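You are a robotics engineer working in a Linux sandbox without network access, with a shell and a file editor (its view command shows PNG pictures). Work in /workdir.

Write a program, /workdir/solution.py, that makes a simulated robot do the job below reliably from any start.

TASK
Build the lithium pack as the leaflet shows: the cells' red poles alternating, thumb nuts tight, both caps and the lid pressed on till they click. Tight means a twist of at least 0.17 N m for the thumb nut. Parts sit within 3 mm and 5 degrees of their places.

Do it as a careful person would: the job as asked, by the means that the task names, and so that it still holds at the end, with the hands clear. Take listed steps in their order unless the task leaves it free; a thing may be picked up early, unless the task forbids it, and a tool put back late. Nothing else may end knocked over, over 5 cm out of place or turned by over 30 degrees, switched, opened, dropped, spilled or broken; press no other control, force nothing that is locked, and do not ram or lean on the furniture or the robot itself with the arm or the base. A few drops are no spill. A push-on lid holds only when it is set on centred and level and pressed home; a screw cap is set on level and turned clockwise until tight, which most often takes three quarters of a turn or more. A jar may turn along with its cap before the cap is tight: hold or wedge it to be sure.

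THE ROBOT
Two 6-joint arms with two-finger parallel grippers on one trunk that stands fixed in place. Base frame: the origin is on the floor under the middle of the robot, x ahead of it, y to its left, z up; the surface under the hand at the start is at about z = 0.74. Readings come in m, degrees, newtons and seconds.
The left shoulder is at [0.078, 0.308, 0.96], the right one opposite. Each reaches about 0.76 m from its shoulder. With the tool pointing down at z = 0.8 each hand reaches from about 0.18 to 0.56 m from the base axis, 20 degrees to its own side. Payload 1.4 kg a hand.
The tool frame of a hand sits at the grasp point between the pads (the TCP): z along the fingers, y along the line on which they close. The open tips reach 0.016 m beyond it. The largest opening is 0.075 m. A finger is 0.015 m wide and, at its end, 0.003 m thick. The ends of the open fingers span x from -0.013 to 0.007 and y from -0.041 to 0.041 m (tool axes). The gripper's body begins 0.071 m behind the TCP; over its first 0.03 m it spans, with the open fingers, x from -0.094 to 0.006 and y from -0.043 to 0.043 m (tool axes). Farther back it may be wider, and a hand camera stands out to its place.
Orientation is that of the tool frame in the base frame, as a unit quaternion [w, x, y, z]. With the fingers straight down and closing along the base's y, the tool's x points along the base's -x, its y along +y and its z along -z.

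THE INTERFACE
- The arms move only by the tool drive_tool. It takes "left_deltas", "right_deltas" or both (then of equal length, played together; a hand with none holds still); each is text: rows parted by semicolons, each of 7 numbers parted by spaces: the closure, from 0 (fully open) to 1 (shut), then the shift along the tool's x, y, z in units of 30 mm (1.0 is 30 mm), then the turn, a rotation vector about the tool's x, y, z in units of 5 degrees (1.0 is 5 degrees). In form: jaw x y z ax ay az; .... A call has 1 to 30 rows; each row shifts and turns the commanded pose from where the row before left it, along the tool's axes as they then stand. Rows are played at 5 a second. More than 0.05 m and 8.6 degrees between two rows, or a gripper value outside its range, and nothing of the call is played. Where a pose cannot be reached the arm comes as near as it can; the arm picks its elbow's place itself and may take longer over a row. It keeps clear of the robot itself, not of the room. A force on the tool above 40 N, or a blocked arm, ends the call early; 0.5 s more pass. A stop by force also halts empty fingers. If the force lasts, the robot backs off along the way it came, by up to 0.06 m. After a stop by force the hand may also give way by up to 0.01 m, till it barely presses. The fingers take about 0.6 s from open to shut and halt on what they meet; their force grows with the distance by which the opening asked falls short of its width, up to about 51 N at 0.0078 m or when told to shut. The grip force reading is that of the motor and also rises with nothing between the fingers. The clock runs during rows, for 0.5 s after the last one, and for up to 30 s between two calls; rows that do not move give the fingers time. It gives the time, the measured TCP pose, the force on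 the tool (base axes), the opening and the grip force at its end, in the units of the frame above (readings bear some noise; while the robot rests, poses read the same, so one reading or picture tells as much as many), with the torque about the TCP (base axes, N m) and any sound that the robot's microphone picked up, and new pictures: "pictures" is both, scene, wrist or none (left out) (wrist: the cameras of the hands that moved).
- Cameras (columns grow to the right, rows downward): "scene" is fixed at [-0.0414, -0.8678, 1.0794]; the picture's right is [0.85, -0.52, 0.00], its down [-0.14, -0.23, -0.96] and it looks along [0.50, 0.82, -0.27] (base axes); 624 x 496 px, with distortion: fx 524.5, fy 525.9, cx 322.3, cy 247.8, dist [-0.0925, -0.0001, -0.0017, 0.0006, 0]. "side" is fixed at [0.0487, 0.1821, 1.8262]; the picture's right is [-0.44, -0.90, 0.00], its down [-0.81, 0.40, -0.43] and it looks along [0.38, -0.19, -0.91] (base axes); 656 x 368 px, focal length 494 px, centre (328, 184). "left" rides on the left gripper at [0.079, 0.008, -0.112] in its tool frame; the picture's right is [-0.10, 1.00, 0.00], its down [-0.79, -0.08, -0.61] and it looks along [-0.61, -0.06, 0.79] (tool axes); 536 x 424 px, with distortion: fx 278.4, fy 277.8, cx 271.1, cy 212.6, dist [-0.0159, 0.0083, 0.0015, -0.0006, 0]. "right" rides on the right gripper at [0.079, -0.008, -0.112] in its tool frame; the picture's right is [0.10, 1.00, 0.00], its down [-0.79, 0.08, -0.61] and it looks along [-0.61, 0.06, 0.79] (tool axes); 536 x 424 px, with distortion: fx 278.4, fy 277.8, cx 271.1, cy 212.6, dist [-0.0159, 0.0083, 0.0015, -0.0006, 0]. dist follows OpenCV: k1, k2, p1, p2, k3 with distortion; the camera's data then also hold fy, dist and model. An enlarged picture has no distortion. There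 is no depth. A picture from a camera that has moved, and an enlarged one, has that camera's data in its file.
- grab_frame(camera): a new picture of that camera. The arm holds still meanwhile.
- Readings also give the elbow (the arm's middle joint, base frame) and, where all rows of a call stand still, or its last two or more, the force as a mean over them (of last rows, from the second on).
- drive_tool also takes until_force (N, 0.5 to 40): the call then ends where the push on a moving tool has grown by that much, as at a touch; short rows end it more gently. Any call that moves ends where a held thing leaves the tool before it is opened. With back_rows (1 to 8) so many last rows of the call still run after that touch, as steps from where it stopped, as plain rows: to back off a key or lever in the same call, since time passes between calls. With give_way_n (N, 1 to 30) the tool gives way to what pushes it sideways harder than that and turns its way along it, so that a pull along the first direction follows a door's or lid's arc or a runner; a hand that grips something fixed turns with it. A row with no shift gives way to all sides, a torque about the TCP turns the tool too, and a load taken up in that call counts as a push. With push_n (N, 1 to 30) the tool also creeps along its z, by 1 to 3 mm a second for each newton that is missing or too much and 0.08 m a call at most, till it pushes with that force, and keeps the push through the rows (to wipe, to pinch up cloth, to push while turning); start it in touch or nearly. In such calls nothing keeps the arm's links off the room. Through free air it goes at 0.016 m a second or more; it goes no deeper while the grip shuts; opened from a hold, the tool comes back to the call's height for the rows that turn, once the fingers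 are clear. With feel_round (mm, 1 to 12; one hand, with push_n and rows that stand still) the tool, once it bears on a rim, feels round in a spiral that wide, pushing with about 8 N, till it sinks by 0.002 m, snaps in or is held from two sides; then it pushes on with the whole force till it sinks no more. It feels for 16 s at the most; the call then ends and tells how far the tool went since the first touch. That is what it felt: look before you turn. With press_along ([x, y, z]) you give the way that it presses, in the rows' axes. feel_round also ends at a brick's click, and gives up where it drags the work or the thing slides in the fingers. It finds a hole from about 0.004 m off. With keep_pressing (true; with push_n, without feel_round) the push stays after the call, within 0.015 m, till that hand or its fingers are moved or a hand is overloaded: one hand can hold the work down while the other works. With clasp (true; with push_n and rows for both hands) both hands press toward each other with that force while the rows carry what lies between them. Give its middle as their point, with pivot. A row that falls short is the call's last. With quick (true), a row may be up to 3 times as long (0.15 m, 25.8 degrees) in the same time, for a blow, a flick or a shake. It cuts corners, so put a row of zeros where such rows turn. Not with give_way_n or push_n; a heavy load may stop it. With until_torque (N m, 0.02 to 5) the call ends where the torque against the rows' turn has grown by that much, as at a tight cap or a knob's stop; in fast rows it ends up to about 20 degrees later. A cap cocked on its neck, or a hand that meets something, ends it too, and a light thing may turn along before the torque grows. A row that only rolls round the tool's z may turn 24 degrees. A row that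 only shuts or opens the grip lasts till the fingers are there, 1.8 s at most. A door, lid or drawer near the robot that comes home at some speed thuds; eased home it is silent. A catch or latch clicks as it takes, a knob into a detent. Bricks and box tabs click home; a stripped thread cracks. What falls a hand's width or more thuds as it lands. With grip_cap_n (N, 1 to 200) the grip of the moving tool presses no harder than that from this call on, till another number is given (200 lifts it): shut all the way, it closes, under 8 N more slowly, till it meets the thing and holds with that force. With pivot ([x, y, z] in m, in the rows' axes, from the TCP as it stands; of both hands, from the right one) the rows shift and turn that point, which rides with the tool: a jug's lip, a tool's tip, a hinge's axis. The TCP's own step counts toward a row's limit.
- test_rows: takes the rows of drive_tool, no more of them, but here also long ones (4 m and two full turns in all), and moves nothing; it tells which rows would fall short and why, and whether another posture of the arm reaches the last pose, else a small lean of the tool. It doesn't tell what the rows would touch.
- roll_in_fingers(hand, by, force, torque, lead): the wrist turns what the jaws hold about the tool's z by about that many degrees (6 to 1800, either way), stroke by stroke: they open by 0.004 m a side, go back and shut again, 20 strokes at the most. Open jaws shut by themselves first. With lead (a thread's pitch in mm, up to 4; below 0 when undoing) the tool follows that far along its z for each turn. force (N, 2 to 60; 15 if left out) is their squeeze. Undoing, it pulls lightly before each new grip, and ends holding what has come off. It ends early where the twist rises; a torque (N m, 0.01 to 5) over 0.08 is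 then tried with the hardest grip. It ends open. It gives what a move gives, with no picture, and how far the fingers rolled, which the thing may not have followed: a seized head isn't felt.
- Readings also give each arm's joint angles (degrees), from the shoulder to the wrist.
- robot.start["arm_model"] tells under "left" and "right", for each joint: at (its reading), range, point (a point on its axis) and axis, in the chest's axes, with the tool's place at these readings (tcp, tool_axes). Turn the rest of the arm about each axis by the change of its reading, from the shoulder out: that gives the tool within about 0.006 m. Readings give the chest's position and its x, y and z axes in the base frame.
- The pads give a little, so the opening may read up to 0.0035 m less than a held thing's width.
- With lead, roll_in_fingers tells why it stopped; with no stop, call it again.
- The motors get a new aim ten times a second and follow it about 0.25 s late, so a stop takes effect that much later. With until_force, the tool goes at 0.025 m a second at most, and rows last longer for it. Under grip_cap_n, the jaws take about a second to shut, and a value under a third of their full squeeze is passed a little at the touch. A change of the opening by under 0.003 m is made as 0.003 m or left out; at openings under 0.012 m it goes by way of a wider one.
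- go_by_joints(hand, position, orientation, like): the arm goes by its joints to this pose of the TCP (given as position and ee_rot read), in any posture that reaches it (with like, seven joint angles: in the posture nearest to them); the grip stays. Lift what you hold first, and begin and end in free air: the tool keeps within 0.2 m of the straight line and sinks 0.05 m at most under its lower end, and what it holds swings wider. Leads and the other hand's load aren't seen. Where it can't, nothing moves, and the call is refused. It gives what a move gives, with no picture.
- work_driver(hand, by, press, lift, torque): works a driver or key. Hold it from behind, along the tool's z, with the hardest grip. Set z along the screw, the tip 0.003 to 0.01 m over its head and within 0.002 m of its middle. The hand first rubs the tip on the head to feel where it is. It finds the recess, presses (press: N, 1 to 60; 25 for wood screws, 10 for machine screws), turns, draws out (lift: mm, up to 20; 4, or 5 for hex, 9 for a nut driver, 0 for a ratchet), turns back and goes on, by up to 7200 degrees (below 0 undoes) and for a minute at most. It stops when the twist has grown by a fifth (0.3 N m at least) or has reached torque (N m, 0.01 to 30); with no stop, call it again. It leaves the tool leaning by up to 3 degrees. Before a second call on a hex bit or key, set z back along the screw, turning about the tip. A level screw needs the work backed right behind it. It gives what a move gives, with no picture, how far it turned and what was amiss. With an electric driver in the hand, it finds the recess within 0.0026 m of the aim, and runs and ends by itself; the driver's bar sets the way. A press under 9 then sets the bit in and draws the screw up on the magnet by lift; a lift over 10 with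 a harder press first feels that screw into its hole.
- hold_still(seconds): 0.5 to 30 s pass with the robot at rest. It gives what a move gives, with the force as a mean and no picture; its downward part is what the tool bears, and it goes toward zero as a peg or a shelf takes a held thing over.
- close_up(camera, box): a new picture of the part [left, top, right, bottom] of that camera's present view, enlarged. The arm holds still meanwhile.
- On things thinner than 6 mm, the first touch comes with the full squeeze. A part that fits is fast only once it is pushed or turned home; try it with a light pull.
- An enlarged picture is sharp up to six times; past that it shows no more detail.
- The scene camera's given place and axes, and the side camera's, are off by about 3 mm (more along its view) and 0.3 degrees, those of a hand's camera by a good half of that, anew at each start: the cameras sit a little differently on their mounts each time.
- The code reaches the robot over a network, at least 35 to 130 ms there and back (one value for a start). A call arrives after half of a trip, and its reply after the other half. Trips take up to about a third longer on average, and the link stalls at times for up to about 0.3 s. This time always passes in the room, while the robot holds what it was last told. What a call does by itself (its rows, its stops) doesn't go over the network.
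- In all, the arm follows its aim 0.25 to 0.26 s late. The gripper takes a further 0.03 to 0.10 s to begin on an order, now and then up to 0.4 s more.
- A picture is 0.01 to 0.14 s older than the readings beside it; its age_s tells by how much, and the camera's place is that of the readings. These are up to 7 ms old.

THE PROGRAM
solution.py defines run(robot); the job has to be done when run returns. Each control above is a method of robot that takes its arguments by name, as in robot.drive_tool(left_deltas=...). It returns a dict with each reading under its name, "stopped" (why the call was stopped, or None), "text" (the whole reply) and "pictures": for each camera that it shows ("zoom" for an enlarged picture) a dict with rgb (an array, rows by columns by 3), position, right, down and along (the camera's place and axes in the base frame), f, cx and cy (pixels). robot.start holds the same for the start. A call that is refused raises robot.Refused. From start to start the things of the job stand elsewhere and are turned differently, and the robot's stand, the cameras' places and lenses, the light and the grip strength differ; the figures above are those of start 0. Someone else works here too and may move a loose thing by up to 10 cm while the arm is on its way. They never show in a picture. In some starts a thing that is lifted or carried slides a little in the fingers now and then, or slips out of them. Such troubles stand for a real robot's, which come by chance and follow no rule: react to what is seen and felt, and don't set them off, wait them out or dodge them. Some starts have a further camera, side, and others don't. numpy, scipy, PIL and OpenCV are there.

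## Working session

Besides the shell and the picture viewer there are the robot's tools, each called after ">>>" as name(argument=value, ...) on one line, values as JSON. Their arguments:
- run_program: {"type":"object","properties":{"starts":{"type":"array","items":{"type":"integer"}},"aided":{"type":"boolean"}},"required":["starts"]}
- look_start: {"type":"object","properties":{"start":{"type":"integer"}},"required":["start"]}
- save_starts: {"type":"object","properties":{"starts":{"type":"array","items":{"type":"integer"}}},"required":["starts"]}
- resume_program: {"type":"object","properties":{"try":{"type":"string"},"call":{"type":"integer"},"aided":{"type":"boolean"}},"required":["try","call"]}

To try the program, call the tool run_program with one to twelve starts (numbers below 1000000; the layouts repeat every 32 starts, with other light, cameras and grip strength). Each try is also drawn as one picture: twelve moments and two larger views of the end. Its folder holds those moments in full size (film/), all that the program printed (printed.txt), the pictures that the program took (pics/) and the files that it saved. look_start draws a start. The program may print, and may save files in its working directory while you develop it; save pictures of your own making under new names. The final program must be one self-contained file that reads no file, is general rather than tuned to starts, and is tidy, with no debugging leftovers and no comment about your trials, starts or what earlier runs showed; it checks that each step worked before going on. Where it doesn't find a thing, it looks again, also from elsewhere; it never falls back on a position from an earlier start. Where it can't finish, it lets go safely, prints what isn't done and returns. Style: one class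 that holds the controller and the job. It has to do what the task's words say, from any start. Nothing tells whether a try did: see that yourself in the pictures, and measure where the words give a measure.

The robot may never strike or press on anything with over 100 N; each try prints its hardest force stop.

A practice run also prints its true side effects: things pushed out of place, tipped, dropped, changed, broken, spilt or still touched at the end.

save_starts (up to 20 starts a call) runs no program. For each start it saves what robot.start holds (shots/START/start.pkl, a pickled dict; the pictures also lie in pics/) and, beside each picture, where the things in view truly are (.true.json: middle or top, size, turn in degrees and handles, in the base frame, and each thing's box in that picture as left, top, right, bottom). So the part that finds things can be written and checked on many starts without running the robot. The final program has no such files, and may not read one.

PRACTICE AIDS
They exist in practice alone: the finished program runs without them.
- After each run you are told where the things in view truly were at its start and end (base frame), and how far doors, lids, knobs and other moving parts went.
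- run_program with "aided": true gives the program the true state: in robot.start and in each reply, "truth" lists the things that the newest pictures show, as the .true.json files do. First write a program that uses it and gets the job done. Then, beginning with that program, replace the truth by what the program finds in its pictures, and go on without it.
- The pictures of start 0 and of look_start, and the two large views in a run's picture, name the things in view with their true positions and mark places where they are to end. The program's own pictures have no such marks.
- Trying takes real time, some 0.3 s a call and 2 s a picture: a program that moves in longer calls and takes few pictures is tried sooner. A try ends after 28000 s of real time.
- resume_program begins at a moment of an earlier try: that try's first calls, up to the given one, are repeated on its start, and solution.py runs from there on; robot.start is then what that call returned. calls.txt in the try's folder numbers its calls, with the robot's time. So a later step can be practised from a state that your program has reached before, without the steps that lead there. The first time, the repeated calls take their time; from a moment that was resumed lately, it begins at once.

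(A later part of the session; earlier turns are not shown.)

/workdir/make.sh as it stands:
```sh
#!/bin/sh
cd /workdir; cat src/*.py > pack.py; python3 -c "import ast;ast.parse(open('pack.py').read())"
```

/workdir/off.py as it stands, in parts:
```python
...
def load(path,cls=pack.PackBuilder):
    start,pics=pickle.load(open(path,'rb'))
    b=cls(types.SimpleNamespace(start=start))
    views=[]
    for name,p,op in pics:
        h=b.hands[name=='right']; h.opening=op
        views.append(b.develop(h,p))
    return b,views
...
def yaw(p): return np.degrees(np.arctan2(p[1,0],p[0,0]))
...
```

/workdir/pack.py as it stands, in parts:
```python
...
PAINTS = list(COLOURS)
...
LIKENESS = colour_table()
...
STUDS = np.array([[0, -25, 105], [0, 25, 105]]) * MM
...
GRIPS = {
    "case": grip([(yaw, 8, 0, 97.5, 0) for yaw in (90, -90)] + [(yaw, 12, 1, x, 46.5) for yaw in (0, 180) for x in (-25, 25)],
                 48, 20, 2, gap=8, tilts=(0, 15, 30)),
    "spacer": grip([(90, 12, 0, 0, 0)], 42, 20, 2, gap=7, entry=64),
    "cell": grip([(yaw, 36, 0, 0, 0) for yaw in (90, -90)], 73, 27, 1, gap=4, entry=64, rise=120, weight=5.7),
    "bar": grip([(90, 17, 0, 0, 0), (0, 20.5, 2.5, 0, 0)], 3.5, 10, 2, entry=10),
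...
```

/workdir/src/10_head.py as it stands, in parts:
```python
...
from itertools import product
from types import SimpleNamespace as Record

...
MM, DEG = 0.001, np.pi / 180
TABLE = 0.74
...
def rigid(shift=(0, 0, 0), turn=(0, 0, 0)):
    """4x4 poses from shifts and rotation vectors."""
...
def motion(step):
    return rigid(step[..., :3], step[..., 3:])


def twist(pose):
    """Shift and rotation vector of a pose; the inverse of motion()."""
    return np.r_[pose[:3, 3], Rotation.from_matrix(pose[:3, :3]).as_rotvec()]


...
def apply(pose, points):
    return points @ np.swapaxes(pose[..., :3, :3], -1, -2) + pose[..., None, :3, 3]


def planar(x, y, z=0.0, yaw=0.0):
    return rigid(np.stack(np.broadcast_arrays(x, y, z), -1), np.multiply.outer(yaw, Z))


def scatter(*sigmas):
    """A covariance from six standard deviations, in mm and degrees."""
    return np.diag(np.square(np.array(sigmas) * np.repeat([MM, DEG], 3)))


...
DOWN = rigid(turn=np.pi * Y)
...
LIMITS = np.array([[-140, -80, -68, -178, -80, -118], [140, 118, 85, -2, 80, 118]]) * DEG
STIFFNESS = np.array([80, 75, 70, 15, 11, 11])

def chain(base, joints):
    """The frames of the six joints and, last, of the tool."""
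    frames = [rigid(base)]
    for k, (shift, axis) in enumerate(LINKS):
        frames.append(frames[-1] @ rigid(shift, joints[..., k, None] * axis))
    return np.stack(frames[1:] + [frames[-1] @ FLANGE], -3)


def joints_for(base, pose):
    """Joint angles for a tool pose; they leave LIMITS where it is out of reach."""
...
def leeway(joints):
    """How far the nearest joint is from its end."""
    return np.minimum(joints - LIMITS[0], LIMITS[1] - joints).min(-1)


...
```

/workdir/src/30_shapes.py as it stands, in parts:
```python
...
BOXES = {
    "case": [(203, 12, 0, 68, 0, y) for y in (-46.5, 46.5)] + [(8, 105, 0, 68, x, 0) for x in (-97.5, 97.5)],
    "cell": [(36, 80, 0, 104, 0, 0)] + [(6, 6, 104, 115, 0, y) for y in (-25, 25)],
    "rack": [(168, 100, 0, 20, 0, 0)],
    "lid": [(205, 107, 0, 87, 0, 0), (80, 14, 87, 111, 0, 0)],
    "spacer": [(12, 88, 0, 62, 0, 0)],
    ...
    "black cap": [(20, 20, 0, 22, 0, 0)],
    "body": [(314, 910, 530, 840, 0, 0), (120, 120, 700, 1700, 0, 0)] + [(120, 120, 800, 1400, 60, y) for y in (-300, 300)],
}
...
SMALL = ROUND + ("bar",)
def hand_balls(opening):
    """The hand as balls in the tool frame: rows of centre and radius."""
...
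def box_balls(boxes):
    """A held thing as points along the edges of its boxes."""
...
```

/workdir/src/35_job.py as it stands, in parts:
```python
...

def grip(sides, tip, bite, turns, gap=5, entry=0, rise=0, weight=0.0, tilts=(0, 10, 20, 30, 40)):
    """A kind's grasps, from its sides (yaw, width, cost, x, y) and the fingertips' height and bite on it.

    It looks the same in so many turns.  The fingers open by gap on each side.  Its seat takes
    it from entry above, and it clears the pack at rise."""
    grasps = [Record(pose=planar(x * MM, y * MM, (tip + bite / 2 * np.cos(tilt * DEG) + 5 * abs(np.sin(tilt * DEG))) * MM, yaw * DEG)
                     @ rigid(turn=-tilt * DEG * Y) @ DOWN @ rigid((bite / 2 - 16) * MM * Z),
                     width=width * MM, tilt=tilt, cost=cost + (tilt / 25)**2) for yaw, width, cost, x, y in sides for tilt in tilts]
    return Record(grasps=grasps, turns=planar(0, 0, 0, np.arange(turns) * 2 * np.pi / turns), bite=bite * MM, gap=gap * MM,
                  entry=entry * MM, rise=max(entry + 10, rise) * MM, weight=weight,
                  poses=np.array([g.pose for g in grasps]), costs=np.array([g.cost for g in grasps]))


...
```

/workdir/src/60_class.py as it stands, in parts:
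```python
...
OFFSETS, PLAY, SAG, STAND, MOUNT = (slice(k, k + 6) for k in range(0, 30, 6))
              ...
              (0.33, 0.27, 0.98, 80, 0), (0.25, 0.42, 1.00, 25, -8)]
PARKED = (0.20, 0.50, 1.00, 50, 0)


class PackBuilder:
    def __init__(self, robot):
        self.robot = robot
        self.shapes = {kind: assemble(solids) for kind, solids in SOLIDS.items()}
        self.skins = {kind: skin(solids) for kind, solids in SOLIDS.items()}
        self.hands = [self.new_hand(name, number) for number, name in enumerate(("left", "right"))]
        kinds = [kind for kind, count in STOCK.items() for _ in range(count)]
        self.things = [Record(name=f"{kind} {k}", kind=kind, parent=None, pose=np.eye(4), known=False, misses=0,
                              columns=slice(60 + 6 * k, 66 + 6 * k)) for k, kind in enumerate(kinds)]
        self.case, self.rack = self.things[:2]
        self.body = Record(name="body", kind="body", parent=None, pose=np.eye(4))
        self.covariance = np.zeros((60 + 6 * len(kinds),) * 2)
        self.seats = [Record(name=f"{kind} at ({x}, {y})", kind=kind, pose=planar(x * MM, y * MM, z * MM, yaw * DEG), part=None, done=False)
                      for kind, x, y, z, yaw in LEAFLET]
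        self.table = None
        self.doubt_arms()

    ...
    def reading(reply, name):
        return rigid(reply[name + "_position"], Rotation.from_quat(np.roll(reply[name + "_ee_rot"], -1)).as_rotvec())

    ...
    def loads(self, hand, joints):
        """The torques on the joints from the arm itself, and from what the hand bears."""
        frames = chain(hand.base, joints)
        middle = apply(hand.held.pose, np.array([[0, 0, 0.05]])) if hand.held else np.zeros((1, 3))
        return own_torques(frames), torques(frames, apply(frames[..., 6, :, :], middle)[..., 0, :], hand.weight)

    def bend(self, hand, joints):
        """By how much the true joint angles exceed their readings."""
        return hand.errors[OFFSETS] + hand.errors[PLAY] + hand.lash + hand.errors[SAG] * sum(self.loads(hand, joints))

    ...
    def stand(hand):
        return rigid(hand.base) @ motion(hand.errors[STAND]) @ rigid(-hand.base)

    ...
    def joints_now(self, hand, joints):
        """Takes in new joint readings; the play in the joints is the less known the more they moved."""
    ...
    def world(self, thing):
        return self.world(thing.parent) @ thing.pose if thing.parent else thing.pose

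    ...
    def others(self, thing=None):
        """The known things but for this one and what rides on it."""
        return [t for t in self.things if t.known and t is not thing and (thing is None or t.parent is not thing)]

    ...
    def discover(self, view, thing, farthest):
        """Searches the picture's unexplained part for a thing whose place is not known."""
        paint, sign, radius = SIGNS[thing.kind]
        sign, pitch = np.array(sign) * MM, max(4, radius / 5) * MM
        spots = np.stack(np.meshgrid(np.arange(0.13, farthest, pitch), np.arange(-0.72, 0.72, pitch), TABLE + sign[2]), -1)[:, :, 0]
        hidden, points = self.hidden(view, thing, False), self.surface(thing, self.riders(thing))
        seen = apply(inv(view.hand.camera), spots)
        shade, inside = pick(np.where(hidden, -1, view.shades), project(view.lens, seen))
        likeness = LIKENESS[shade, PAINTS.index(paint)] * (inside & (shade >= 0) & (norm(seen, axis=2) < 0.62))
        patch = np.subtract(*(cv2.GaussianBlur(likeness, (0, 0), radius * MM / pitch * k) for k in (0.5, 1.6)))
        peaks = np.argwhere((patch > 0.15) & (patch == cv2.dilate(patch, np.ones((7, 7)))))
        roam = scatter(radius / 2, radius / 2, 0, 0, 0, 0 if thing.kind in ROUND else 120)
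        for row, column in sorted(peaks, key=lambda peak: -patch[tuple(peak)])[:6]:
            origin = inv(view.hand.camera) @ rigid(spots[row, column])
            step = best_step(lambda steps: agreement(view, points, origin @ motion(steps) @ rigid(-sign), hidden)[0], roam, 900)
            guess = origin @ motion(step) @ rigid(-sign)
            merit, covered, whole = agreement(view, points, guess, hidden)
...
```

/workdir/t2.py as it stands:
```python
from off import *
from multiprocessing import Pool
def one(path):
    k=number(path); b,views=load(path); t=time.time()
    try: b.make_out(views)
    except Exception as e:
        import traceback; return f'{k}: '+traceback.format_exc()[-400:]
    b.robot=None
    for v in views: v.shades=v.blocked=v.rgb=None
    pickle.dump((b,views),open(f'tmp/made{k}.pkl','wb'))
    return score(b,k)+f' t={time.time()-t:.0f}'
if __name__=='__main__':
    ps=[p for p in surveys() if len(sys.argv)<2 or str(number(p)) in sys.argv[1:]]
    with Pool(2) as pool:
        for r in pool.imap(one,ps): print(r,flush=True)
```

```bash
cd /workdir; python3 - <<'EOF'
p='/workdir/src/30_shapes.py'; s=open(p).read()
s=s.replace('''    "body": [(314, 910, 530, 840, 0, 0),''','''    "pack": [(203, 105, 0, 68, 0, 0), (186, 80, 68, 135, 0, 0)],
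    "body": [(314, 910, 530, 840, 0, 0),''')
s+='''def footprint(kind):
    """Half the length and width that a kind takes up on the table."""
    return np.max([(abs(x) + dx / 2, abs(y) + dy / 2) for dx, dy, _, _, x, y in BOXES[kind]], 0) * MM


def apart(kind, poses, other_kind, other_pose):
    """The gap between two footprints on the table."""
    between = inv(other_pose) @ poses
    axes, shift, mine, other = between[..., :2, :2], between[..., :2, 3], footprint(kind), footprint(other_kind)
    return np.maximum(abs(shift) - other - abs(axes) @ mine, abs(shift[..., None, :] @ axes)[..., 0, :] - mine - other @ abs(axes)).max(-1)


'''
open(p,'w').write(s)
p='/workdir/src/10_head.py'; s=open(p).read()
s=s.replace('''def scatter(*sigmas):''','''def heading(pose):
    return np.arctan2(pose[..., 1, 0], pose[..., 0, 0])


def raised(pose, height):
    return rigid(height * Z) @ pose


def blend(first, last, shares):
    """Poses on the straight way between two."""
    return first @ motion(np.multiply.outer(shares, twist(inv(first) @ last)))


def scatter(*sigmas):''')
open(p,'w').write(s)
EOF
cat > src/70_motion.py <<'EOF'

    # ------------------------------------------------------------ moving

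    @staticmethod
    def viewpoint(hand, x, y, z, yaw, tilt):
        return planar(x, y * hand.side, z, yaw * DEG * hand.side) @ rigid(turn=-tilt * DEG * Y) @ DOWN

    def reach(self, hand, poses):
        """The joint readings at which the tool truly has these poses."""
        joints = joints_for(hand.base, inv(self.stand(hand)) @ poses)
        return joints - self.bend(hand, joints - hand.errors[OFFSETS])

    def tool_at(self, hand, joints):
        return self.stand(hand) @ chain(hand.base, joints + self.bend(hand, joints))[..., 6, :, :]

    def note(self, hand, reply):
        hand.opening = reply[hand.name + "_opening"]
        self.joints_now(hand, joints_for(hand.base, self.reading(reply, hand.name)))
        return reply

    def drive(self, hand, steps, **options):
        """Plays small motions of the commanded pose as rows."""
        units = np.repeat([30 * MM, 5 * DEG], 3)
        for first in range(0, len(steps), 30):
            rows = ";".join(" ".join(f"{v:.5f}" for v in [hand.jaw, *(step / units)]) for step in steps[first:first + 30])
            reply = self.note(hand, self.robot.drive_tool(**{hand.name + "_deltas": rows}, **options))
            if reply["stopped"] and not options:
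                self.give_in(hand)
                raise RuntimeError(f"the {hand.name} hand was stopped: {reply['stopped']}")
            for step in steps[first:first + 30]:
                hand.aim = hand.aim @ motion(step)
        return reply

    def give_in(self, hand):
        """Works out the commanded pose anew from where the hand is and what it bears."""
        hand.wanted, hand.trim = hand.joints, np.zeros(6)
        hand.aim = chain(hand.base, hand.joints - self.loads(hand, hand.joints)[1] / STIFFNESS)[6]

    def follow(self, hand, path, pace=0.04):
        """Moves through joint angles, aiming off by what the load and friction hold the soft joints back."""
        path = np.atleast_2d(path)
        aims = np.clip(path + hand.trim - self.loads(hand, path)[1] / STIFFNESS, *(LIMITS + [[-3 * DEG], [3 * DEG]] * SOFT_ENDS))
        fine = self.between(np.vstack([joints_for(hand.base, hand.aim), aims]), 2 * DEG)
        poses = chain(hand.base, fine)[:, 6]
        turns = Rotation.from_matrix((inv(poses[:-1]) @ poses[1:])[:, :3, :3]).magnitude()
        rows = np.r_[0, np.cumsum(np.maximum(norm(np.diff(poses[:, :3, 3], axis=0), axis=1) / pace, turns / (8.2 * DEG)) + 1e-9)]
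        share = np.linspace(0, 1, int(1.25 * rows[-1]) + 2)[1:]
        share -= 0.24 * np.sin(2 * np.pi * share) / (2 * np.pi)
        poses = chain(hand.base, np.stack([np.interp(share * rows[-1], rows, column) for column in fine.T], 1))[:, 6]
        hand.wanted = path[-1]
        return self.drive(hand, [twist(step) for step in inv(np.r_[[hand.aim], poses[:-1]]) @ poses])

    @staticmethod
    def between(corners, gap):
        """A line through joint angles, filled in."""
        return np.vstack([corners[:1]] + [np.linspace(a, b, int(abs(b - a).max() / gap) + 2)[1:] for a, b in zip(corners, corners[1:])])

    def clearance(self, tools, opening, held=None, skip=(), extra=()):
        """The least gap round the hand, and what it holds, at each tool pose."""
        balls = hand_balls(opening)
        if held:
            points = box_balls(BOXES[held.kind])
            balls = np.vstack([balls, np.c_[apply(held.pose, points[:, :3]), points[:, 3]]])
        points = apply(tools, balls[:, :3])
        gaps = points[..., 2] - TABLE
        low, high = points.min((0, 1)) - 0.06, points.max((0, 1)) + 0.06
        for thing in self.others() + [self.body, *extra]:
            for dx, dy, z0, z1, x, y in BOXES[thing.kind] * (thing not in skip and thing.parent not in self.hands):
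                pose, half = self.world(thing) @ rigid(np.array([x, y, (z0 + z1) / 2]) * MM), np.array([dx, dy, z1 - z0]) * MM / 2
                extent = abs(pose[:3, :3]) @ half
                if (pose[:3, 3] + extent > low).all() and (pose[:3, 3] - extent < high).all():
                    out = abs((points - pose[:3, 3]) @ pose[:3, :3]) - half
                    gaps = np.minimum(gaps, norm(np.maximum(out, 0), axis=-1) + np.minimum(out.max(-1), 0))
        return (gaps - balls[:, 3]).min(-1)

    def route(self, hand, goal):
        """A clear way to the goal's joint angles: straight if it can be, else over or round things."""
        ends, dice = np.array([hand.wanted, goal]), np.random.default_rng(0)
        opening = hand.opening if hand.held else max(hand.opening, WIDEST * (1 - hand.jaw))
        tools = self.tool_at(hand, ends)
        room = self.clearance(tools, opening, hand.held)
        inward = (hand.base - tools[:, :3, 3]) * [1, 1, 0]
        inward /= norm(inward, axis=1)[:, None]
        detours = [up * Z + back * inward for up, back in sorted(product((0, 0.02, 0.04, 0.07, 0.1, 0.14, 0.19), (0, 0.05, 0.1)), key=sum)]
        detours += [dice.normal(0.06 * Z, 0.05, (2, 3)) for _ in range(40)]
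        best = (-np.inf, None)
        for detour in detours:
            vias = np.clip(self.reach(hand, rigid(detour) @ tools), *(LIMITS + [[3 * DEG], [-3 * DEG]]))
            path = self.between([ends[0], *vias, ends[1]], 2.5 * DEG)
            poses = self.tool_at(hand, path)
            away = norm(poses[:, None, :3, 3] - tools[:, :3, 3], axis=2)
            spare = (self.clearance(poses, opening, hand.held) - np.minimum(0.018, (room - 0.003 + 0.12 * away).min(1))).min()
            if spare > 0:
                return path
            best = max(best, (spare, path), key=lambda option: option[0])
        if best[0] < -0.008:
            raise RuntimeError(f"no clear way for the {hand.name} hand")
        return best[1]

    def travel(self, hand, pose):
        """Goes through free air, where the arm also shows how far off the reckoned command is."""
        path = self.route(hand, np.clip(self.reach(hand, pose), *(LIMITS + [[DEG], [-DEG]])))
        hand.trim = np.zeros(6)
        self.follow(hand, path, 0.03 if hand.held else 0.045)
        drift = twist(inv(chain(hand.base, hand.wanted)[6]) @ chain(hand.base, hand.joints)[6])
        if not hand.held:
            hand.aim = hand.aim @ motion(drift * (1 if norm(drift[:3]) > 0.007 else 0.25))
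            hand.wanted = hand.joints

    def glide(self, hand, pose, pace=0.012):
        """Goes straight to a pose."""
        start = self.tool_at(hand, hand.wanted)
        shares = np.linspace(0, 1, int(norm((pose - start)[:3, 3]) / 0.008) + 2)[1:]
        path = np.clip(self.reach(hand, blend(start, pose, shares)), *LIMITS)
        return self.follow(hand, path, pace)

    def settle(self, hand, pose, slack, point=np.eye(4)):
        """Nudges the tool until a frame on it lies within slack of its place sideways; True if it was there already."""
        for nudges in range(5):
            miss = twist(inv(pose @ point) @ hand.pose @ point)
            shift = (hand.pose @ point - pose @ point)[:3, 3]
            if norm(shift[:2]) < slack and abs(shift[2]) < slack + MM and norm(miss[3:]) < 0.6 * DEG + slack / 0.15:
                break
            hand.trim = np.clip(hand.trim + 0.7 * (hand.wanted - hand.joints), -2.5 * DEG, 2.5 * DEG)
            self.glide(hand, pose)
        return nudges == 0

    def bear(self, hand, weight):
        """Stays in place while the hand takes up a weight, or presses down with a negative one."""
        hand.weight = weight
        return self.follow(hand, hand.wanted, 0.01)

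    def set_jaws(self, hand, opening):
        hand.jaw = float(np.clip(1 - opening / WIDEST, 0, 1))
        return self.drive(hand, np.zeros((1, 6)))

    def park(self, hand):
        pose = self.viewpoint(hand, *PARKED)
        if norm(hand.pose[:3, 3] - pose[:3, 3]) > 0.03:
            self.travel(hand, pose)

    def employ(self, hand):
        """Gets the other hand out of this one's way."""
        self.park(self.hands[hand is self.hands[0]])
EOF
cat > src/75_plan.py <<'EOF'

    # ------------------------------------------------------------ planning

    def ease(self, hand, kind, poses, seated=False):
        """The cost of each turn and grasp on a kind at each pose; infinite where the arm cannot lift it there."""
        grip = GRIPS[kind]
        tools = poses[..., None, None, :, :] @ grip.turns[:, None] @ grip.poses
        outward = (tools[..., :3, 3] - hand.base) * [1, 1, 0]
        outward *= (4 + grip.weight / 2) * MM / norm(outward, axis=-1, keepdims=True)
        joints = [self.reach(hand, rigid(outward + up * Z) @ tools) for up in (0, grip.rise if seated else grip.bite + LIFT)]
        spare = np.minimum(*map(leeway, joints))
        if kind == "nut" and seated:
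            spare = np.where([grasp.tilt == 0 for grasp in grip.grasps], spare, 0)
            spare = np.minimum(spare, np.minimum(*(leeway(self.reach(hand, rigid(outward) @ tools @ rigid(turn=turn * DEG * Z)))
                                                   for turn in (-45, 45))))
        return np.where(spare > 2 * DEG, grip.costs + 2 * np.maximum(0, 1 - spare / (12 * DEG)), np.inf)

    def options(self, hand, thing, pose, seated=False, skip=(), extra=()):
        """Like ease, for one pose, and with what stands round it."""
        grip, costs = GRIPS[thing.kind], self.ease(hand, thing.kind, pose, seated)
        for width in {grasp.width for grasp in grip.grasps}:
            turn, grasp = np.nonzero(np.isfinite(costs) & [grasp.width == width for grasp in grip.grasps])
            if len(turn):
                gaps = self.clearance(pose @ grip.turns[turn] @ grip.poses[grasp], width + 2 * grip.gap, None, (thing, *skip), extra)
                costs[turn, grasp] += np.where(gaps > (0 if seated else 2.5 * MM), 3 * np.maximum(0, 1 - gaps / 0.008), np.inf)
        return costs

    def goal(self, seat):
        """A seat's pose in the case; small parts go where the cells' studs really are."""
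        if seat.kind not in SMALL:
            return seat.pose
        studs = np.vstack([apply(other.part.pose, STUDS) for other in self.seats if other.kind == "cell"])
        holes = apply(seat.pose, np.outer((-0.025, 0.025) if seat.kind == "bar" else (0,), X))
        studs = studs[norm(holes[:, None] - studs, axis=2).argmin(1)]
        x, y, _ = studs[-1] - studs[0]
        return planar(*studs.mean(0)[:2], seat.pose[2, 3], np.arctan2(y, x))

    @staticmethod
    def transfer(hand, thing, takes, puts, spot=None):
        """The cheapest way of carrying a thing in one grasp, from the costs of taking and of putting it."""
        grip, costs = GRIPS[thing.kind], takes.min(0) + puts.min(0)
        grasp = costs.argmin()
        return Record(cost=costs[grasp], hand=hand, thing=thing, spot=spot, width=grip.grasps[grasp].width,
                      take=grip.turns[takes[:, grasp].argmin()] @ grip.poses[grasp], put=grip.turns[puts[:, grasp].argmin()] @ grip.poses[grasp])

    def on_table(self, kind, poses):
        extent = abs(poses[..., :2, :2]) @ footprint(kind)
        return ((poses[..., :2, 3] - extent > self.table[0]) & (poses[..., :2, 3] + extent < self.table[1])).all(-1)

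    def relay(self, thing, onward=None, keep_off=()):
        """A transfer to a free spot on the table from which the thing can be taken on (at the onward costs, by hand)."""
        grip, dice, start = GRIPS[thing.kind], self.dice, self.world(thing)
        spots = planar(*dice.uniform(*self.table, (20000, 2)).T, TABLE, dice.uniform(-np.pi, np.pi, 20000))
        spots = spots[self.on_table(thing.kind, spots)]
        for other in self.others(thing):
            spots = spots[apart(thing.kind, spots, other.kind, self.world(other)) > (0.05 if other is self.case else 0.022)]
        for kind, pose, margin in keep_off:
            spots = spots[apart(thing.kind, spots, kind, pose) > margin]
        spots = spots[:20000 // len(grip.turns) // len(grip.grasps)]
        onward = onward or [np.zeros((1, len(grip.grasps)))] * 2
        takes = [self.options(hand, thing, start) for hand in self.hands]
        easy = [self.ease(hand, thing.kind, spots).min(1) for hand in self.hands]
        first, second = (np.min([(there + costs.min(0)).min(1) for there, costs in zip(easy, ends)], 0) for ends in (takes, onward))
        costs, moves = first + second + 8 * norm(spots[:, :3, 3] - start[:3, 3], axis=1), []
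        for k in costs.argsort()[:min(12, np.isfinite(costs).sum())]:
            there = [self.options(hand, thing, spots[k]) for hand in self.hands]
            moves.append(min((self.transfer(hand, thing, *ends, spots[k]) for hand, *ends in zip(self.hands, takes, there)), key=by_cost))
            moves[-1].cost += RELAY + min((a.min(0) + b.min(0)).min() for a, b in zip(there, onward)) + costs[k] - first[k] - second[k]
        return min(moves, key=by_cost, default=Record(cost=np.inf))

    def loose(self, kind=None):
        return [t for t in self.others() if t.kind in GRIPS and t is not self.case and kind in (None, t.kind)
                and not any(seat.part is t and seat.done for seat in self.seats)]

    def plan(self, seat):
        """The next transfer towards filling a seat: straight to it, by way of the table, or of a thing that is in the way."""
        parts = [seat.part] if seat.part else self.loose(seat.kind)
        if not parts:
            return None
        puts = [self.options(hand, parts[0], self.case.pose @ self.goal(seat), True) for hand in self.hands]
        moves = [self.transfer(hand, part, self.options(hand, part, self.world(part), part.parent is self.case), put)
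                 for part in parts for hand, put in zip(self.hands, puts)]
        if min(map(by_cost, moves)) > RELAY + 3:
            moves += [self.relay(part, puts) for part in parts]
        for part in parts:
            for other in self.loose():
                if np.isinf(min(map(by_cost, moves))) and other.parent is None and other is not part and any(
                        np.isfinite(self.options(hand, part, self.world(part), skip=[other])).any() for hand in self.hands):
                    moves.append(self.relay(other, keep_off=[(part.kind, self.world(part), 0.13)]))
        best = min(moves, key=by_cost)
        return best if np.isfinite(best.cost) else None

    def convenience(self, poses):
        """What it costs to build the pack with the case at each of these poses."""
        total, radii, left = 0, np.arange(0.15, 0.72, 0.0075), self.hands[0]
        for kind in dict.fromkeys(seat.kind for seat in self.seats if not seat.done):
            seats, yaws = [seat for seat in self.seats if seat.kind == kind], np.arange(0, 360 / len(GRIPS[kind].turns), 7.5) * DEG
            grid = planar(left.base[0] + radii[:, None], left.base[1], TABLE + seats[0].pose[2, 3], yaws + 0 * radii[:, None])
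            table = np.minimum(self.ease(left, kind, grid, True).min((2, 3)), 100)
            far = [np.mean([np.isinf(self.ease(hand, kind, self.world(part))).all() for part in self.loose(kind)] or [0]) for hand in self.hands]
            for seat in seats:
                goals, costs = poses @ seat.pose, []
                for hand, share in zip(self.hands, far):
                    x, y = (goals[:, :2, 3] - hand.base[:2]).T
                    rows = np.minimum(np.searchsorted(radii, np.hypot(x, y) + 0.003), len(radii) - 1)
                    columns = (heading(goals) - np.arctan2(y, x)) // (7.5 * DEG) + [[0], [1]]
                    costs.append(table[rows, columns.astype(int) % len(yaws)].max(0) + RELAY * share)
                total += np.min(costs, 0) * (not seat.done)
        return total

    def plan_case(self):
        """A slide of the case to where the hands reach all its seats, with what stands in its way; None if it may stay."""
        start, shares = self.case.pose, np.linspace(0, 1, 9)
        steps = np.array(list(product(np.arange(-14, 5) * 0.015, np.arange(-20, 21) * 0.015, np.arange(-12, 13) * 7.5 * DEG)))
        poses = planar(*(start[:2, 3] + steps[:, :2]).T, start[2, 3], heading(start) + steps[:, 2])
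        fitting = self.on_table("case", poses) & steps.any(1)
        steps, poses = steps[fitting], poses[fitting]
        stay, *costs = self.convenience(np.r_[[start], poses])
        costs = np.array(costs) + 2 * RELAY + 60 * norm(steps[:, :2], axis=1) + 6 * abs(steps[:, 2])
        ways = np.array([start[0, 3], start[1, 3], heading(start)]) + steps[:, None] * shares[:, None]
        ways = planar(ways[..., 0], ways[..., 1], start[2, 3], ways[..., 2])
        standing = [thing for thing in self.others(self.case) if thing.parent is None]
        gaps = np.array([apart("case", ways, thing.kind, thing.pose) for thing in standing])
        blocking = (gaps[..., 1:] < np.minimum(0.015, gaps[..., :1] - MM)).any(2) | (gaps[..., -1] < np.minimum(0.025, gaps[..., 0] - MM))
        costs += np.array([{"rack": 1000, "lid": 2 * RELAY}.get(thing.kind, RELAY) for thing in standing]) @ blocking
        takes = [self.options(hand, self.case, start) for hand in self.hands]
        for k in costs.argsort()[:min(200, (costs < stay).sum())]:
            along = [take + self.ease(hand, "case", ways[k]).max(0) for hand, take in zip(self.hands, takes)]
            move = min((self.transfer(hand, self.case, both, both, ways[k]) for hand, both in zip(self.hands, along)), key=by_cost)
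            if np.isfinite(move.cost):
                move.blockers = [thing for thing, blocks in zip(standing, blocking[:, k]) if blocks]
                return move
        return None
EOF
python3 - <<'EOF'
p='/workdir/src/60_class.py'; s=open(p).read()
s=s.replace('''PARKED = (0.20, 0.50, 1.00, 50, 0)
''','''PARKED = (0.20, 0.50, 1.00, 50, 0)
WIDEST, LIFT, RELAY = 0.075, 0.012, 5
by_cost = attrgetter("cost")
''')
s=s.replace('''        self.table = None
''','''        self.table, self.dice = None, np.random.default_rng(0)
''')
open(p,'w').write(s)
p='/workdir/src/10_head.py'; s=open(p).read()
s=s.replace('from types import','from operator import attrgetter\nfrom types import')
s=s.replace('STIFFNESS = np','SOFT_ENDS = np.array([1, 1, 1, 0, 1, -0.1])\nSTIFFNESS = np')
open(p,'w').write(s)
EOF
./make.sh; python3 t2.py > tmp/t2.out
cat > t22.py <<'EOF'
"""offline: plan the whole job on made surveys"""
from off import *
from multiprocessing import Pool
def desc(m):
    t=np.degrees(np.arccos(-m.take[2,2]))
    return f'{m.hand.name[0]}{t:.0f}'
def one(k):
    b,_=pickle.load(open(f'tmp/made{k}.pkl','rb')); out=[f'{k}: case ({b.case.pose[0,3]:.2f},{b.case.pose[1,3]:.2f},{yaw(b.case.pose):.0f})']; t0=time.time()
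    out.append('stay %.0f'%b.convenience(b.case.pose[None])[0])
    m=b.plan_case()
    if m:
        p=m.spot[-1]; d=twist(inv(b.case.pose)@p)
        out.append(f'-> ({p[0,3]:.2f},{p[1,3]:.2f},{yaw(p):.0f}) d={norm(d[:2])*1000:.0f} a={d[5]/DEG:.0f} {desc(m)} cost {b.convenience(p[None])[0]:.0f} blockers {[t.kind for t in m.blockers]}')
        for t in m.blockers:
            r=b.relay(t,keep_off=[('case',w,0.03) for w in m.spot])
            if np.isfinite(r.cost): t.pose=r.spot
            else: out.append('STUCK '+t.name)
        b.case.pose=p
    out.append('t=%.0f\n   '%(time.time()-t0))
    for seat in b.seats:
        s=seat.kind[:3]+':'
        for n in range(4):
            m=b.plan(seat)
            if m is None:
                ps=b.loose(seat.kind)
                s+='FAIL'+str([np.round(b.world(p)[:2,3],2).tolist()+[round(yaw(b.world(p)))] for p in ps])
                if ps: seat.part=ps[0]; ps[0].parent=b.case; ps[0].pose=b.goal(seat); seat.done=True
                break
            if m.spot is None:
                seat.part=m.thing; m.thing.parent=b.case; m.thing.pose=b.goal(seat); seat.done=True; s+=desc(m); break
            m.thing.parent=None; m.thing.pose=m.spot@m.put@inv(m.take); s+=('' if m.thing.kind==seat.kind else m.thing.kind)+desc(m)+'>'
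        out.append(s)
    return ' '.join(out)+' t=%.0f'%(time.time()-t0)
if __name__=='__main__':
    with Pool(2) as pool:
        for r in pool.imap(one,[int(a) for a in sys.argv[1:]] or range(16)): print(r,flush=True)
EOF
python3 t22.py
```

```text
0: case (0.52,-0.09,-17) stay 743 -> (0.37,-0.11,-9) d=151 a=7 r0 cost 20 blockers ['bar'] t=6
    spa:l10 spa:l20 spa:l30 cel:l20 cel:l40 cel:r10 cel:FAIL[[0.65, 0.31, -144]] bar:r0 bar:r0 bar:l30 nut:r0 nut:r0 nut:r0 nut:r0 nut:l0>r0 nut:lidr0>lidr0>r40>r0 red:r0 bla:r0 lid:r10 t=9
1: case (0.28,0.13,180) stay 16 t=3
    spa:l0 spa:l0 spa:l0 cel:l0 cel:l0 cel:l0 cel:l10>l0 bar:l0 bar:r20 bar:r0 nut:l0 nut:r0 nut:r0>l0 nut:r0>l0 nut:r0 nut:r0 red:l0 bla:r0 lid:r30 t=9
2: case (0.46,0.05,-89) stay 417 -> (0.38,0.05,-104) d=75 a=-15 l0 cost 12 blockers [] t=6
    spa:l0 spa:l0 spa:l10 cel:l10 cel:l10 cel:l10 cel:l0>l10 bar:r0 bar:r0 bar:r0 nut:l0 nut:l0 nut:r0>l0 nut:r0 nut:r0 nut:l30>r0 red:r20 bla:r0 lid:FAIL[[0.71, -0.29, -156]] t=11
3: case (0.52,0.02,-100) stay 727 -> (0.36,0.00,-100) d=166 a=0 r15 cost 10 blockers ['bar'] t=6
    spa:l10 spa:l10 spa:l10 cel:l10 cel:l10 cel:l10 cel:l20>l20 bar:r10 bar:r0 bar:r30 nut:l0 nut:r0>l0 nut:r0 nut:r0 nut:r30>r0 nut:FAIL[[0.66, -0.01, 0]] red:r10 bla:r0 lid:r30 t=11
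4: case (0.34,0.12,70) stay 8 t=3
    spa:l10 spa:l10 spa:l10 cel:l10 cel:l10 cel:l10 cel:l10 bar:l0 bar:l0 bar:r30 nut:l0 nut:l0 nut:l0 nut:l0 nut:l0 nut:r0>l0 red:r0 bla:r30 lid:r30 t=5
5: case (0.55,-0.07,81) stay 740 -> (0.37,-0.05,88) d=181 a=7 r15 cost 13 blockers ['cell', 'bar', 'nut'] t=7
    spa:l40 spa:l40 spa:celll0>l40 cel:r20 cel:l20 cel:l20 cel:l10>l10 bar:r0 bar:r0 bar:r0 nut:r0 nut:r0 nut:r0 nut:r0 nut:r0 nut:r30>r0 red:r0 bla:r0 lid:FAIL[[0.63, -0.49, 80]] t=10
6: case (0.39,0.16,178) stay 22 t=3
    spa:l10 spa:l20 spa:l20 cel:l0 cel:l0 cel:l0 cel:l20>l0 bar:l0 bar:r30 bar:FAIL[[0.65, -0.03, -100]] nut:l0 nut:l0 nut:l0 nut:l20>l0 nut:r0>l0 nut:r0>l0 red:FAIL[[0.73, 0.04, 0]] bla:r20 lid:l30 t=10
7: case (0.51,-0.05,-8) stay 930 -> (0.36,-0.05,52) d=150 a=60 r0 cost 9 blockers ['nut', 'nut'] t=7
    spa:l10 spa:l10 spa:l10 cel:r0 cel:l20 cel:l20 cel:l20 bar:r0 bar:r0 bar:r20 nut:r0 nut:r0 nut:r0 nut:r0 nut:r0 nut:r0>l0 red:r0 bla:r0 lid:r10 t=9
8: case (0.55,-0.01,-94) stay 740 -> (0.37,-0.04,-94) d=182 a=0 l15 cost 19 blockers ['cell', 'bar', 'nut', 'black cap'] t=7
    spa:l20 spa:l30 spa:celll0>l40 cel:l10 cel:l20 cel:l10 cel:FAIL[[0.65, 0.11, 176]] bar:r10 bar:r0 bar:r0 nut:l0 nut:r0 nut:r0 nut:r0 nut:r0 nut:FAIL[[0.69, -0.09, 0]] red:r0 bla:r0 lid:FAIL[[0.68, -0.35, -80]] t=9
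9: case (0.40,0.12,-81) stay 118 -> (0.35,0.05,-81) d=87 a=-0 l0 cost 9 blockers [] t=6
    spa:l0 spa:l0 spa:l10 cel:l0 cel:l0>l10 cel:l10 cel:l20 bar:r20 bar:r10 bar:l40 nut:l0 nut:l0 nut:r0 nut:r0 nut:l20>l0 nut:FAIL[] red:l0 bla:r0 lid:r20 t=9
10: case (0.38,-0.03,-94) stay 113 -> (0.35,-0.03,-86) d=30 a=7 l0 cost 9 blockers [] t=5
    spa:l0 spa:l0 spa:l10 cel:l10 cel:l20 cel:l10 cel:l0>r0 bar:r10 bar:r0 bar:r10 nut:l0 nut:r0 nut:l0 nut:r0 nut:r0 nut:r0 red:r0 bla:r0 lid:r10 t=6
11: case (0.40,-0.12,-116) stay 8 t=4
    spa:l20 spa:l20 spa:l30 cel:l20 cel:l30 cel:r10 cel:r10 bar:r0 bar:r0 bar:r0 nut:r0 nut:r0 nut:r0 nut:r0 nut:r0 nut:r0 red:r0 bla:r0 lid:r20 t=5
12: case (0.46,0.06,131) stay 436 -> (0.37,0.04,78) d=91 a=-53 l0 cost 15 blockers [] t=6
    spa:l0 spa:l0 spa:l0 cel:l20 cel:l10 cel:l10 cel:FAIL[[0.59, 0.32, 2]] bar:r0 bar:r20 bar:r20 nut:r0 nut:l0 nut:r0>l0 nut:r0>l0 nut:r0>l0 nut:r0>l0 red:l0 bla:l20 lid:r40 t=14
13: case (0.53,-0.10,173) stay 825 -> (0.38,-0.04,173) d=162 a=-0 r0 cost 7 blockers ['nut', 'nut'] t=7
    spa:l20 spa:l20 spa:l20 cel:r20 cel:l10 cel:l20 cel:l10 bar:r0 bar:r0 bar:r0 nut:r0 nut:r0 nut:r0 nut:r0 nut:r0 nut:r0 red:r0 bla:r0 lid:r40 t=8
14: case (0.47,0.03,115) stay 424 -> (0.34,0.02,115) d=136 a=0 l0 cost 7 blockers ['cell'] t=6
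    spa:l0 spa:l0 spa:l0 cel:l0 cel:l0 cel:l0 cel:l0 bar:r0 bar:r0 bar:r30 nut:r0 nut:r0 nut:r0 nut:r0 nut:r0 nut:r0 red:r0 bla:r0 lid:FAIL[[0.64, -0.35, 65]] t=8
15: case (0.51,0.02,61) stay 636 -> (0.37,-0.07,83) d=162 a=23 r0 cost 19 blockers ['bar', 'nut', 'nut'] t=7
    spa:l20 spa:l30 spa:l30 cel:l40 cel:l20 cel:l0>r0 cel:l10>l10 bar:r0 bar:r0 bar:r30 nut:r0 nut:r0 nut:r0 nut:r0 nut:r0 nut:r30>r0 red:r0 bla:r0 lid:FAIL[[0.74, -0.33, -10]] t=10
```

```bash
cd /workdir; python3 - <<'EOF'
p='/workdir/src/35_job.py'; s=open(p).read()
a=s.index('def grip(')
s=s[:a]+'''def grip(sides, tip, bite, turns, gap=5, entry=0, rise=0, weight=0.0, tilts=(0, 10, 20, 30, 40, 50), skews=((0, 0),)):
    """A kind's grasps, from its sides (yaw, width, cost, x, y) and the fingertips' height and bite on it.

    It looks the same in so many turns.  The fingers open by gap on each side.  Its seat takes it from entry
    above, and it clears the pack at rise.  Where it is hard to reach, the closing fingers may skew and lean it."""
    grasps = [Record(pose=planar(x * MM, y * MM, (tip + bite / 2 * np.cos(tilt * DEG) + 5 * np.sin(tilt * DEG)) * MM, yaw * DEG)
                     @ rigid(turn=-tilt * DEG * Y) @ DOWN @ rigid((bite / 2 - 16) * MM * Z),
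                     width=width * MM, tilt=tilt, cost=cost) for yaw, width, cost, x, y in sides for tilt in tilts]
    middle = rigid((tip + bite / 2) * MM * Z)
    return Record(grasps=grasps, turns=planar(0, 0, 0, np.arange(turns) * 2 * np.pi / turns), bite=bite * MM, gap=gap * MM,
                  entry=entry * MM, rise=max(entry + 10, rise) * MM, weight=weight,
                  skews=[middle @ rigid(turn=skew * DEG * Z) @ rigid(turn=lean * DEG * Y) @ inv(middle) for skew, lean in skews],
                  **{name + "s": np.array([getattr(g, name) for g in grasps]) for name in ("pose", "width", "tilt", "cost")})


GRIPS = {
    "case": grip([(yaw, 8, 0, 97.5, 0) for yaw in (90, -90)] + [(yaw, 12, 1, x, 46.5) for yaw in (0, 180) for x in (-25, 25)],
                 48, 20, 2, gap=8, tilts=(0, 15, 30)),
    "spacer": grip([(90, 12, 0, 0, 0)], 42, 20, 2, gap=7, entry=64),
    "cell": grip([(yaw, 36, 0, 0, 0) for yaw in (90, -90)], 73, 27, 1, gap=4, entry=64, rise=120, weight=5.7,
                 skews=list(product((0, 20, -20), (0, 10, -10, 20, -20)))),
    "bar": grip([(90, 17, 0, 0, 0), (0, 20.5, 2.5, 0, 0)], 3.5, 10, 2, entry=10, skews=[(skew, 0) for skew in (0, 20, -20)]),
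    "nut": grip([(0, 21.5, 0, 0, 0)], 15, 9, 24, entry=8),
    "red cap": grip([(0, 22, 0, 0, 0)], 8, 14, 24, entry=10),
    "black cap": grip([(0, 22, 0, 0, 0)], 8, 14, 24, entry=10),
    "lid": grip([(0, 14.4, 0, 0, 0)], 90, 21, 2, gap=7, entry=11, rise=85, weight=1.5, tilts=(0, 10, 20, 30, 40, 50, 60),
                skews=[(skew, 0) for skew in (0, 20, -20, 35, -35, 50, -50)]),
}


'''
open(p,'w').write(s)
p='/workdir/src/75_plan.py'; s=open(p).read()
a=s.index('        if kind == "nut" and seated:'); b=s.index('    def goal(')
s=s[:a]+'''        if kind == "nut" and seated:
            for turn in (-45, 45):
                spare = np.minimum(spare, leeway(self.reach(hand, rigid(outward) @ tools @ rigid(turn=turn * DEG * Z)))) * (grip.tilts == 0)
        costs = grip.costs + (grip.tilts / (20 if seated else 30))**(4 if seated else 2) + 2 * np.maximum(0, 1 - spare / (12 * DEG))
        return np.where(spare > 2 * DEG, costs, np.inf)

    def options(self, hand, thing, pose, seated=False, wide=False, skip=(), extra=()):
        """Like ease, for one pose, and with what stands round it."""
        grip, costs = GRIPS[thing.kind], self.ease(hand, thing.kind, pose, seated)
        for width in set(grip.widths):
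            turn, grasp = np.nonzero(np.isfinite(costs) & (grip.widths == width))
            if len(turn):
                gaps = self.clearance(pose @ grip.turns[turn] @ grip.poses[grasp], WIDEST if wide else width + 2 * grip.gap,
                                      None, (thing, *skip), extra)
                costs[turn, grasp] += np.where(gaps > (0 if seated else 2 * MM), 3 * np.maximum(0, 1 - gaps / 0.008), np.inf)
        return costs

    def takes(self, thing, skip=()):
        """Each hand's costs of taking a thing, with the least skew that brings it into reach."""
        grip = GRIPS[thing.kind]
        if thing.parent in self.hands:
            return [np.where((hand is thing.parent) & (np.arange(len(grip.grasps)) == thing.grasp), 0, np.inf)[None] for hand in self.hands], np.eye(4)
        found = []
        for skew in grip.skews if thing.parent is None else grip.skews[:1]:
            costs = [self.options(hand, thing, self.world(thing) @ skew, thing.parent is self.case, len(found) > 0, skip) for hand in self.hands]
            found.append((np.min(costs) + 20 * norm(twist(skew)[3:] * [2, 2, 1]), costs, skew))
            if np.isfinite(found[0][0]):
                break
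        return min(found, key=lambda option: option[0])[1:]

'''+s[b:]
a=s.index('    @staticmethod\n    def transfer'); b=s.index('    def on_table')
s=s[:a]+'''    @staticmethod
    def transfer(hand, thing, takes, puts, spot=None, skew=np.eye(4)):
        """The cheapest way of carrying a thing in one grasp, from the costs of taking and of putting it."""
        grip, costs = GRIPS[thing.kind], takes.min(0) + puts.min(0)
        grasp = costs.argmin()
        take, put = (grip.turns[end[:, grasp].argmin()] @ grip.poses[grasp] for end in (takes, puts))
        return Record(cost=costs[grasp], hand=hand, thing=thing, spot=spot, skew=skew, grasp=grasp, take=take, put=put)

'''+s[b:]
s=s.replace('''        takes = [self.options(hand, thing, start) for hand in self.hands]
        easy =''','''        takes, skew = self.takes(thing)
        if np.isinf(takes).all():
            return Record(cost=np.inf)
        easy =''')
s=s.replace("self.transfer(hand, thing, *ends, spots[k]) for","self.transfer(hand, thing, *ends, spots[k], skew) for")
a=s.index('        moves = [self.transfer(hand, part, self.options'); b=s.index('        best = min(moves, key=by_cost)')
s=s[:a]+'''        moves = [self.transfer(hand, part, self.options(hand, part, self.world(part), part.parent is self.case), put)
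                 for part in parts for hand, put in zip(self.hands, puts)]
        if min(map(by_cost, moves)) > RELAY + 5:
            moves += [self.relay(part, puts) for part in parts]
        for part, other in product(parts, self.loose()):
            if np.isinf(min(map(by_cost, moves))) and other.parent is None and other is not part and np.isfinite(self.takes(part, [other])[0]).any():
                start = self.world(part)
                inward = min((hand.base * [1, 1, 0] - start[:3, 3] * [1, 1, 0] for hand in self.hands), key=norm)
                moves.append(self.relay(other, keep_off=[(part.kind, rigid(share * inward) @ start, 0.08) for share in (0, 0.15, 0.3)]))
'''+s[b:]
open(p,'w').write(s)
p='/workdir/src/60_class.py'; s=open(p).read()
s=s.replace('''        likeness = LIKENESS[shade, PAINTS.index(paint)] * (inside & (shade >= 0) & (norm(seen, axis=2) < 0.62))''',
'''        near = np.any([norm(spots[..., :2] - hand.base[:2], axis=2) < 0.71 for hand in self.hands], 0) & (norm(seen, axis=2) < 0.62)
        likeness = LIKENESS[shade, PAINTS.index(paint)] * (inside & (shade >= 0) & near)''')
open(p,'w').write(s)
p='/workdir/t22.py'; s=open(p).read()
s=s.replace("    return f'{m.hand.name[0]}{t:.0f}'","    return f'{m.hand.name[0]}{t:.0f}'+(str(np.round(twist(m.skew)[4:]/DEG)) if norm(twist(m.skew))>0.01 else '')")
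open(p,'w').write(s)
EOF
./make.sh; python3 t2.py 6; python3 t22.py
```

```text
6: n=16 bias(-1,-0,0.1) rms 0.8 l(0.39,-0.13) nut?(0.28,0.02) r(0.63,-0.16) b(0.40,-0.29) table [[0.258, -0.322], [0.628, 0.557]] t=8
0: case (0.52,-0.09,-17) stay 801 -> (0.37,-0.11,-9) d=151 a=7 r0 cost 24 blockers ['bar'] t=6
    spa:l10 spa:l20 spa:l30 cel:l20 cel:l0>r10 cel:l0>r0 cel:l40[10.  0.]>r10 bar:r0 bar:r0 bar:r10 nut:r0 nut:r0 nut:r0 nut:r0 nut:l0>r0 nut:lidr0>r40>r0 red:r0 bla:r0 lid:r10 t=11
1: case (0.28,0.13,180) stay 12 t=4
    spa:l0 spa:l0 spa:l0 cel:l0 cel:l0 cel:l0 cel:l10>l0 bar:l0 bar:r10 bar:r10 nut:l0 nut:r0 nut:r0>l0 nut:r20>l0 nut:r0 nut:r0 red:l0 bla:r0 lid:r30 t=10
2: case (0.46,0.05,-89) stay 426 -> (0.38,0.05,-104) d=75 a=-15 l0 cost 4 blockers [] t=6
    spa:l0 spa:l0 spa:l10 cel:l10 cel:l10 cel:l10 cel:l0>l10 bar:r0 bar:r0 bar:r0 nut:l0 nut:l0 nut:r0>l0 nut:r0 nut:r0 nut:l30>r0 red:r20 bla:r0 lid:r50>r20 t=11
3: case (0.52,0.02,-100) stay 747 -> (0.36,0.00,-100) d=166 a=0 r15 cost 5 blockers ['bar'] t=7
    spa:l10 spa:l10 spa:l10 cel:l10 cel:l10 cel:l10 cel:l20>l20 bar:r10 bar:r0 bar:r10 nut:l0 nut:r0>l0 nut:r0 nut:r0 nut:r30>r0 nut:l50>r0 red:r10 bla:r0 lid:r30 t=13
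4: case (0.34,0.12,70) stay 10 t=4
    spa:l10 spa:l10 spa:l10 cel:l10 cel:l10 cel:l10 cel:l10 bar:l0 bar:l0 bar:r0>l0 nut:l0 nut:l0 nut:l0 nut:l0 nut:l0 nut:r0>l0 red:r0 bla:r30 lid:r30 t=6
5: case (0.55,-0.07,81) stay 798 -> (0.37,-0.05,88) d=181 a=7 r15 cost 14 blockers ['cell', 'bar', 'nut'] t=8
    spa:l40>r10 spa:l40>l10 spa:celll0>l40>l0 cel:r20 cel:l10 cel:l20 cel:l10>l10 bar:r0 bar:r0 bar:r0 nut:r0 nut:r0 nut:r0 nut:r0 nut:r0 nut:r30>r0 red:r0 bla:r0 lid:r60[ 0. 20.]>r10 t=12
6: case (0.39,0.16,178) stay 11 t=4
    spa:l10 spa:l20 spa:l20 cel:l0 cel:l0 cel:l0 cel:l20>l0 bar:l0 bar:r30 bar:l50 nut:l0 nut:l0 nut:l0 nut:l20>l0 nut:r0>l0 nut:r0>l0 red:r30>l0 bla:r20 lid:l30 t=12
7: case (0.51,-0.05,-8) stay 921 -> (0.36,-0.05,52) d=150 a=60 r0 cost 10 blockers ['nut', 'nut'] t=8
    spa:l10 spa:l10 spa:l10 cel:r0 cel:l20 cel:l20 cel:l20 bar:r0 bar:r0 bar:r20 nut:r0 nut:r0 nut:r0 nut:r0 nut:r0 nut:r0>l0 red:r0 bla:r0 lid:r10 t=9
8: case (0.55,-0.01,-94) stay 764 -> (0.37,-0.01,-94) d=180 a=0 l15 cost 15 blockers ['cell', 'bar', 'nut', 'black cap'] t=8
    spa:l20 spa:l30 spa:celll0>l40>l0 cel:l0 cel:l10 cel:l0>l10 cel:l40[10. 20.]>r10 bar:r10 bar:r0 bar:r0 nut:l0 nut:r0 nut:r0 nut:r0 nut:r0 nut:r50>r0 red:r0 bla:r0 lid:r50[ 0. 35.]>r20 t=12
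9: case (0.40,0.12,-81) stay 122 -> (0.35,0.03,-88) d=101 a=-8 l0 cost 9 blockers [] t=6
    spa:l0 spa:l0 spa:l10 cel:l10 cel:l0>l10 cel:l10 cel:l10 bar:r20 bar:r0 bar:l40>r10 nut:l0 nut:r0>l0 nut:r0 nut:r0 nut:l20>l0 nut:FAIL[] red:l0 bla:r0 lid:r20 t=13
10: case (0.38,-0.03,-94) stay 114 -> (0.35,-0.03,-86) d=30 a=7 l0 cost 10 blockers [] t=7
    spa:l0 spa:l0 spa:l10 cel:l10 cel:l20 cel:l10 cel:l0>r10 bar:r10 bar:r10 bar:r0 nut:l0 nut:r0 nut:l0 nut:r0 nut:r0 nut:r0 red:r0 bla:r0 lid:r10 t=8
11: case (0.40,-0.12,-116) stay 11 t=5
    spa:l20 spa:l20 spa:l30 cel:l20 cel:l30 cel:r10 cel:r10 bar:r0 bar:r0 bar:r0 nut:r0 nut:r0 nut:r0 nut:r0 nut:r0 nut:r0 red:r0 bla:r0 lid:r20 t=6
12: case (0.46,0.06,131) stay 453 -> (0.37,0.04,78) d=91 a=-53 l0 cost 17 blockers [] t=6
    spa:l0 spa:l0 spa:l0 cel:l10 cel:l10 cel:l10 cel:l10[-10.   0.]>l10 bar:r0 bar:r10 bar:r20 nut:r0 nut:l0 nut:r0>l0 nut:r0>l0 nut:r0>l0 nut:r0>l0 red:l0 bla:l20 lid:r40>r20 t=15
13: case (0.53,-0.10,173) stay 721 -> (0.38,-0.04,173) d=162 a=-0 r0 cost 7 blockers ['nut', 'nut'] t=8
    spa:l20 spa:l20 spa:l20 cel:r20 cel:l10 cel:l20 cel:l10 bar:r0 bar:r0 bar:r0 nut:r0 nut:r0 nut:r0 nut:r0 nut:r0 nut:r0 red:r0 bla:r0 lid:r40>r10 t=10
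14: case (0.47,0.03,115) stay 432 -> (0.34,0.02,115) d=136 a=0 l0 cost 6 blockers ['cell'] t=7
    spa:l0 spa:l0 spa:l0 cel:l0 cel:l0 cel:l0 cel:l0 bar:r0 bar:r10 bar:r10 nut:r0 nut:r0 nut:r0 nut:r0 nut:r0 nut:r0 red:r0 bla:r0 lid:r40[  0. -20.]>r20 t=8
15: case (0.51,0.02,61) stay 680 -> (0.37,-0.08,83) d=171 a=23 r0 cost 20 blockers ['bar', 'nut', 'nut'] t=9
    spa:l20 spa:l30 spa:l30 cel:l10>r20 cel:l20 cel:l0>r20 cel:l0>l10 bar:r0 bar:r0 bar:r30 nut:r0 nut:r0 nut:r0 nut:r0 nut:r0 nut:r30>r0 red:r0 bla:r0 lid:r50>r10 t=14
```

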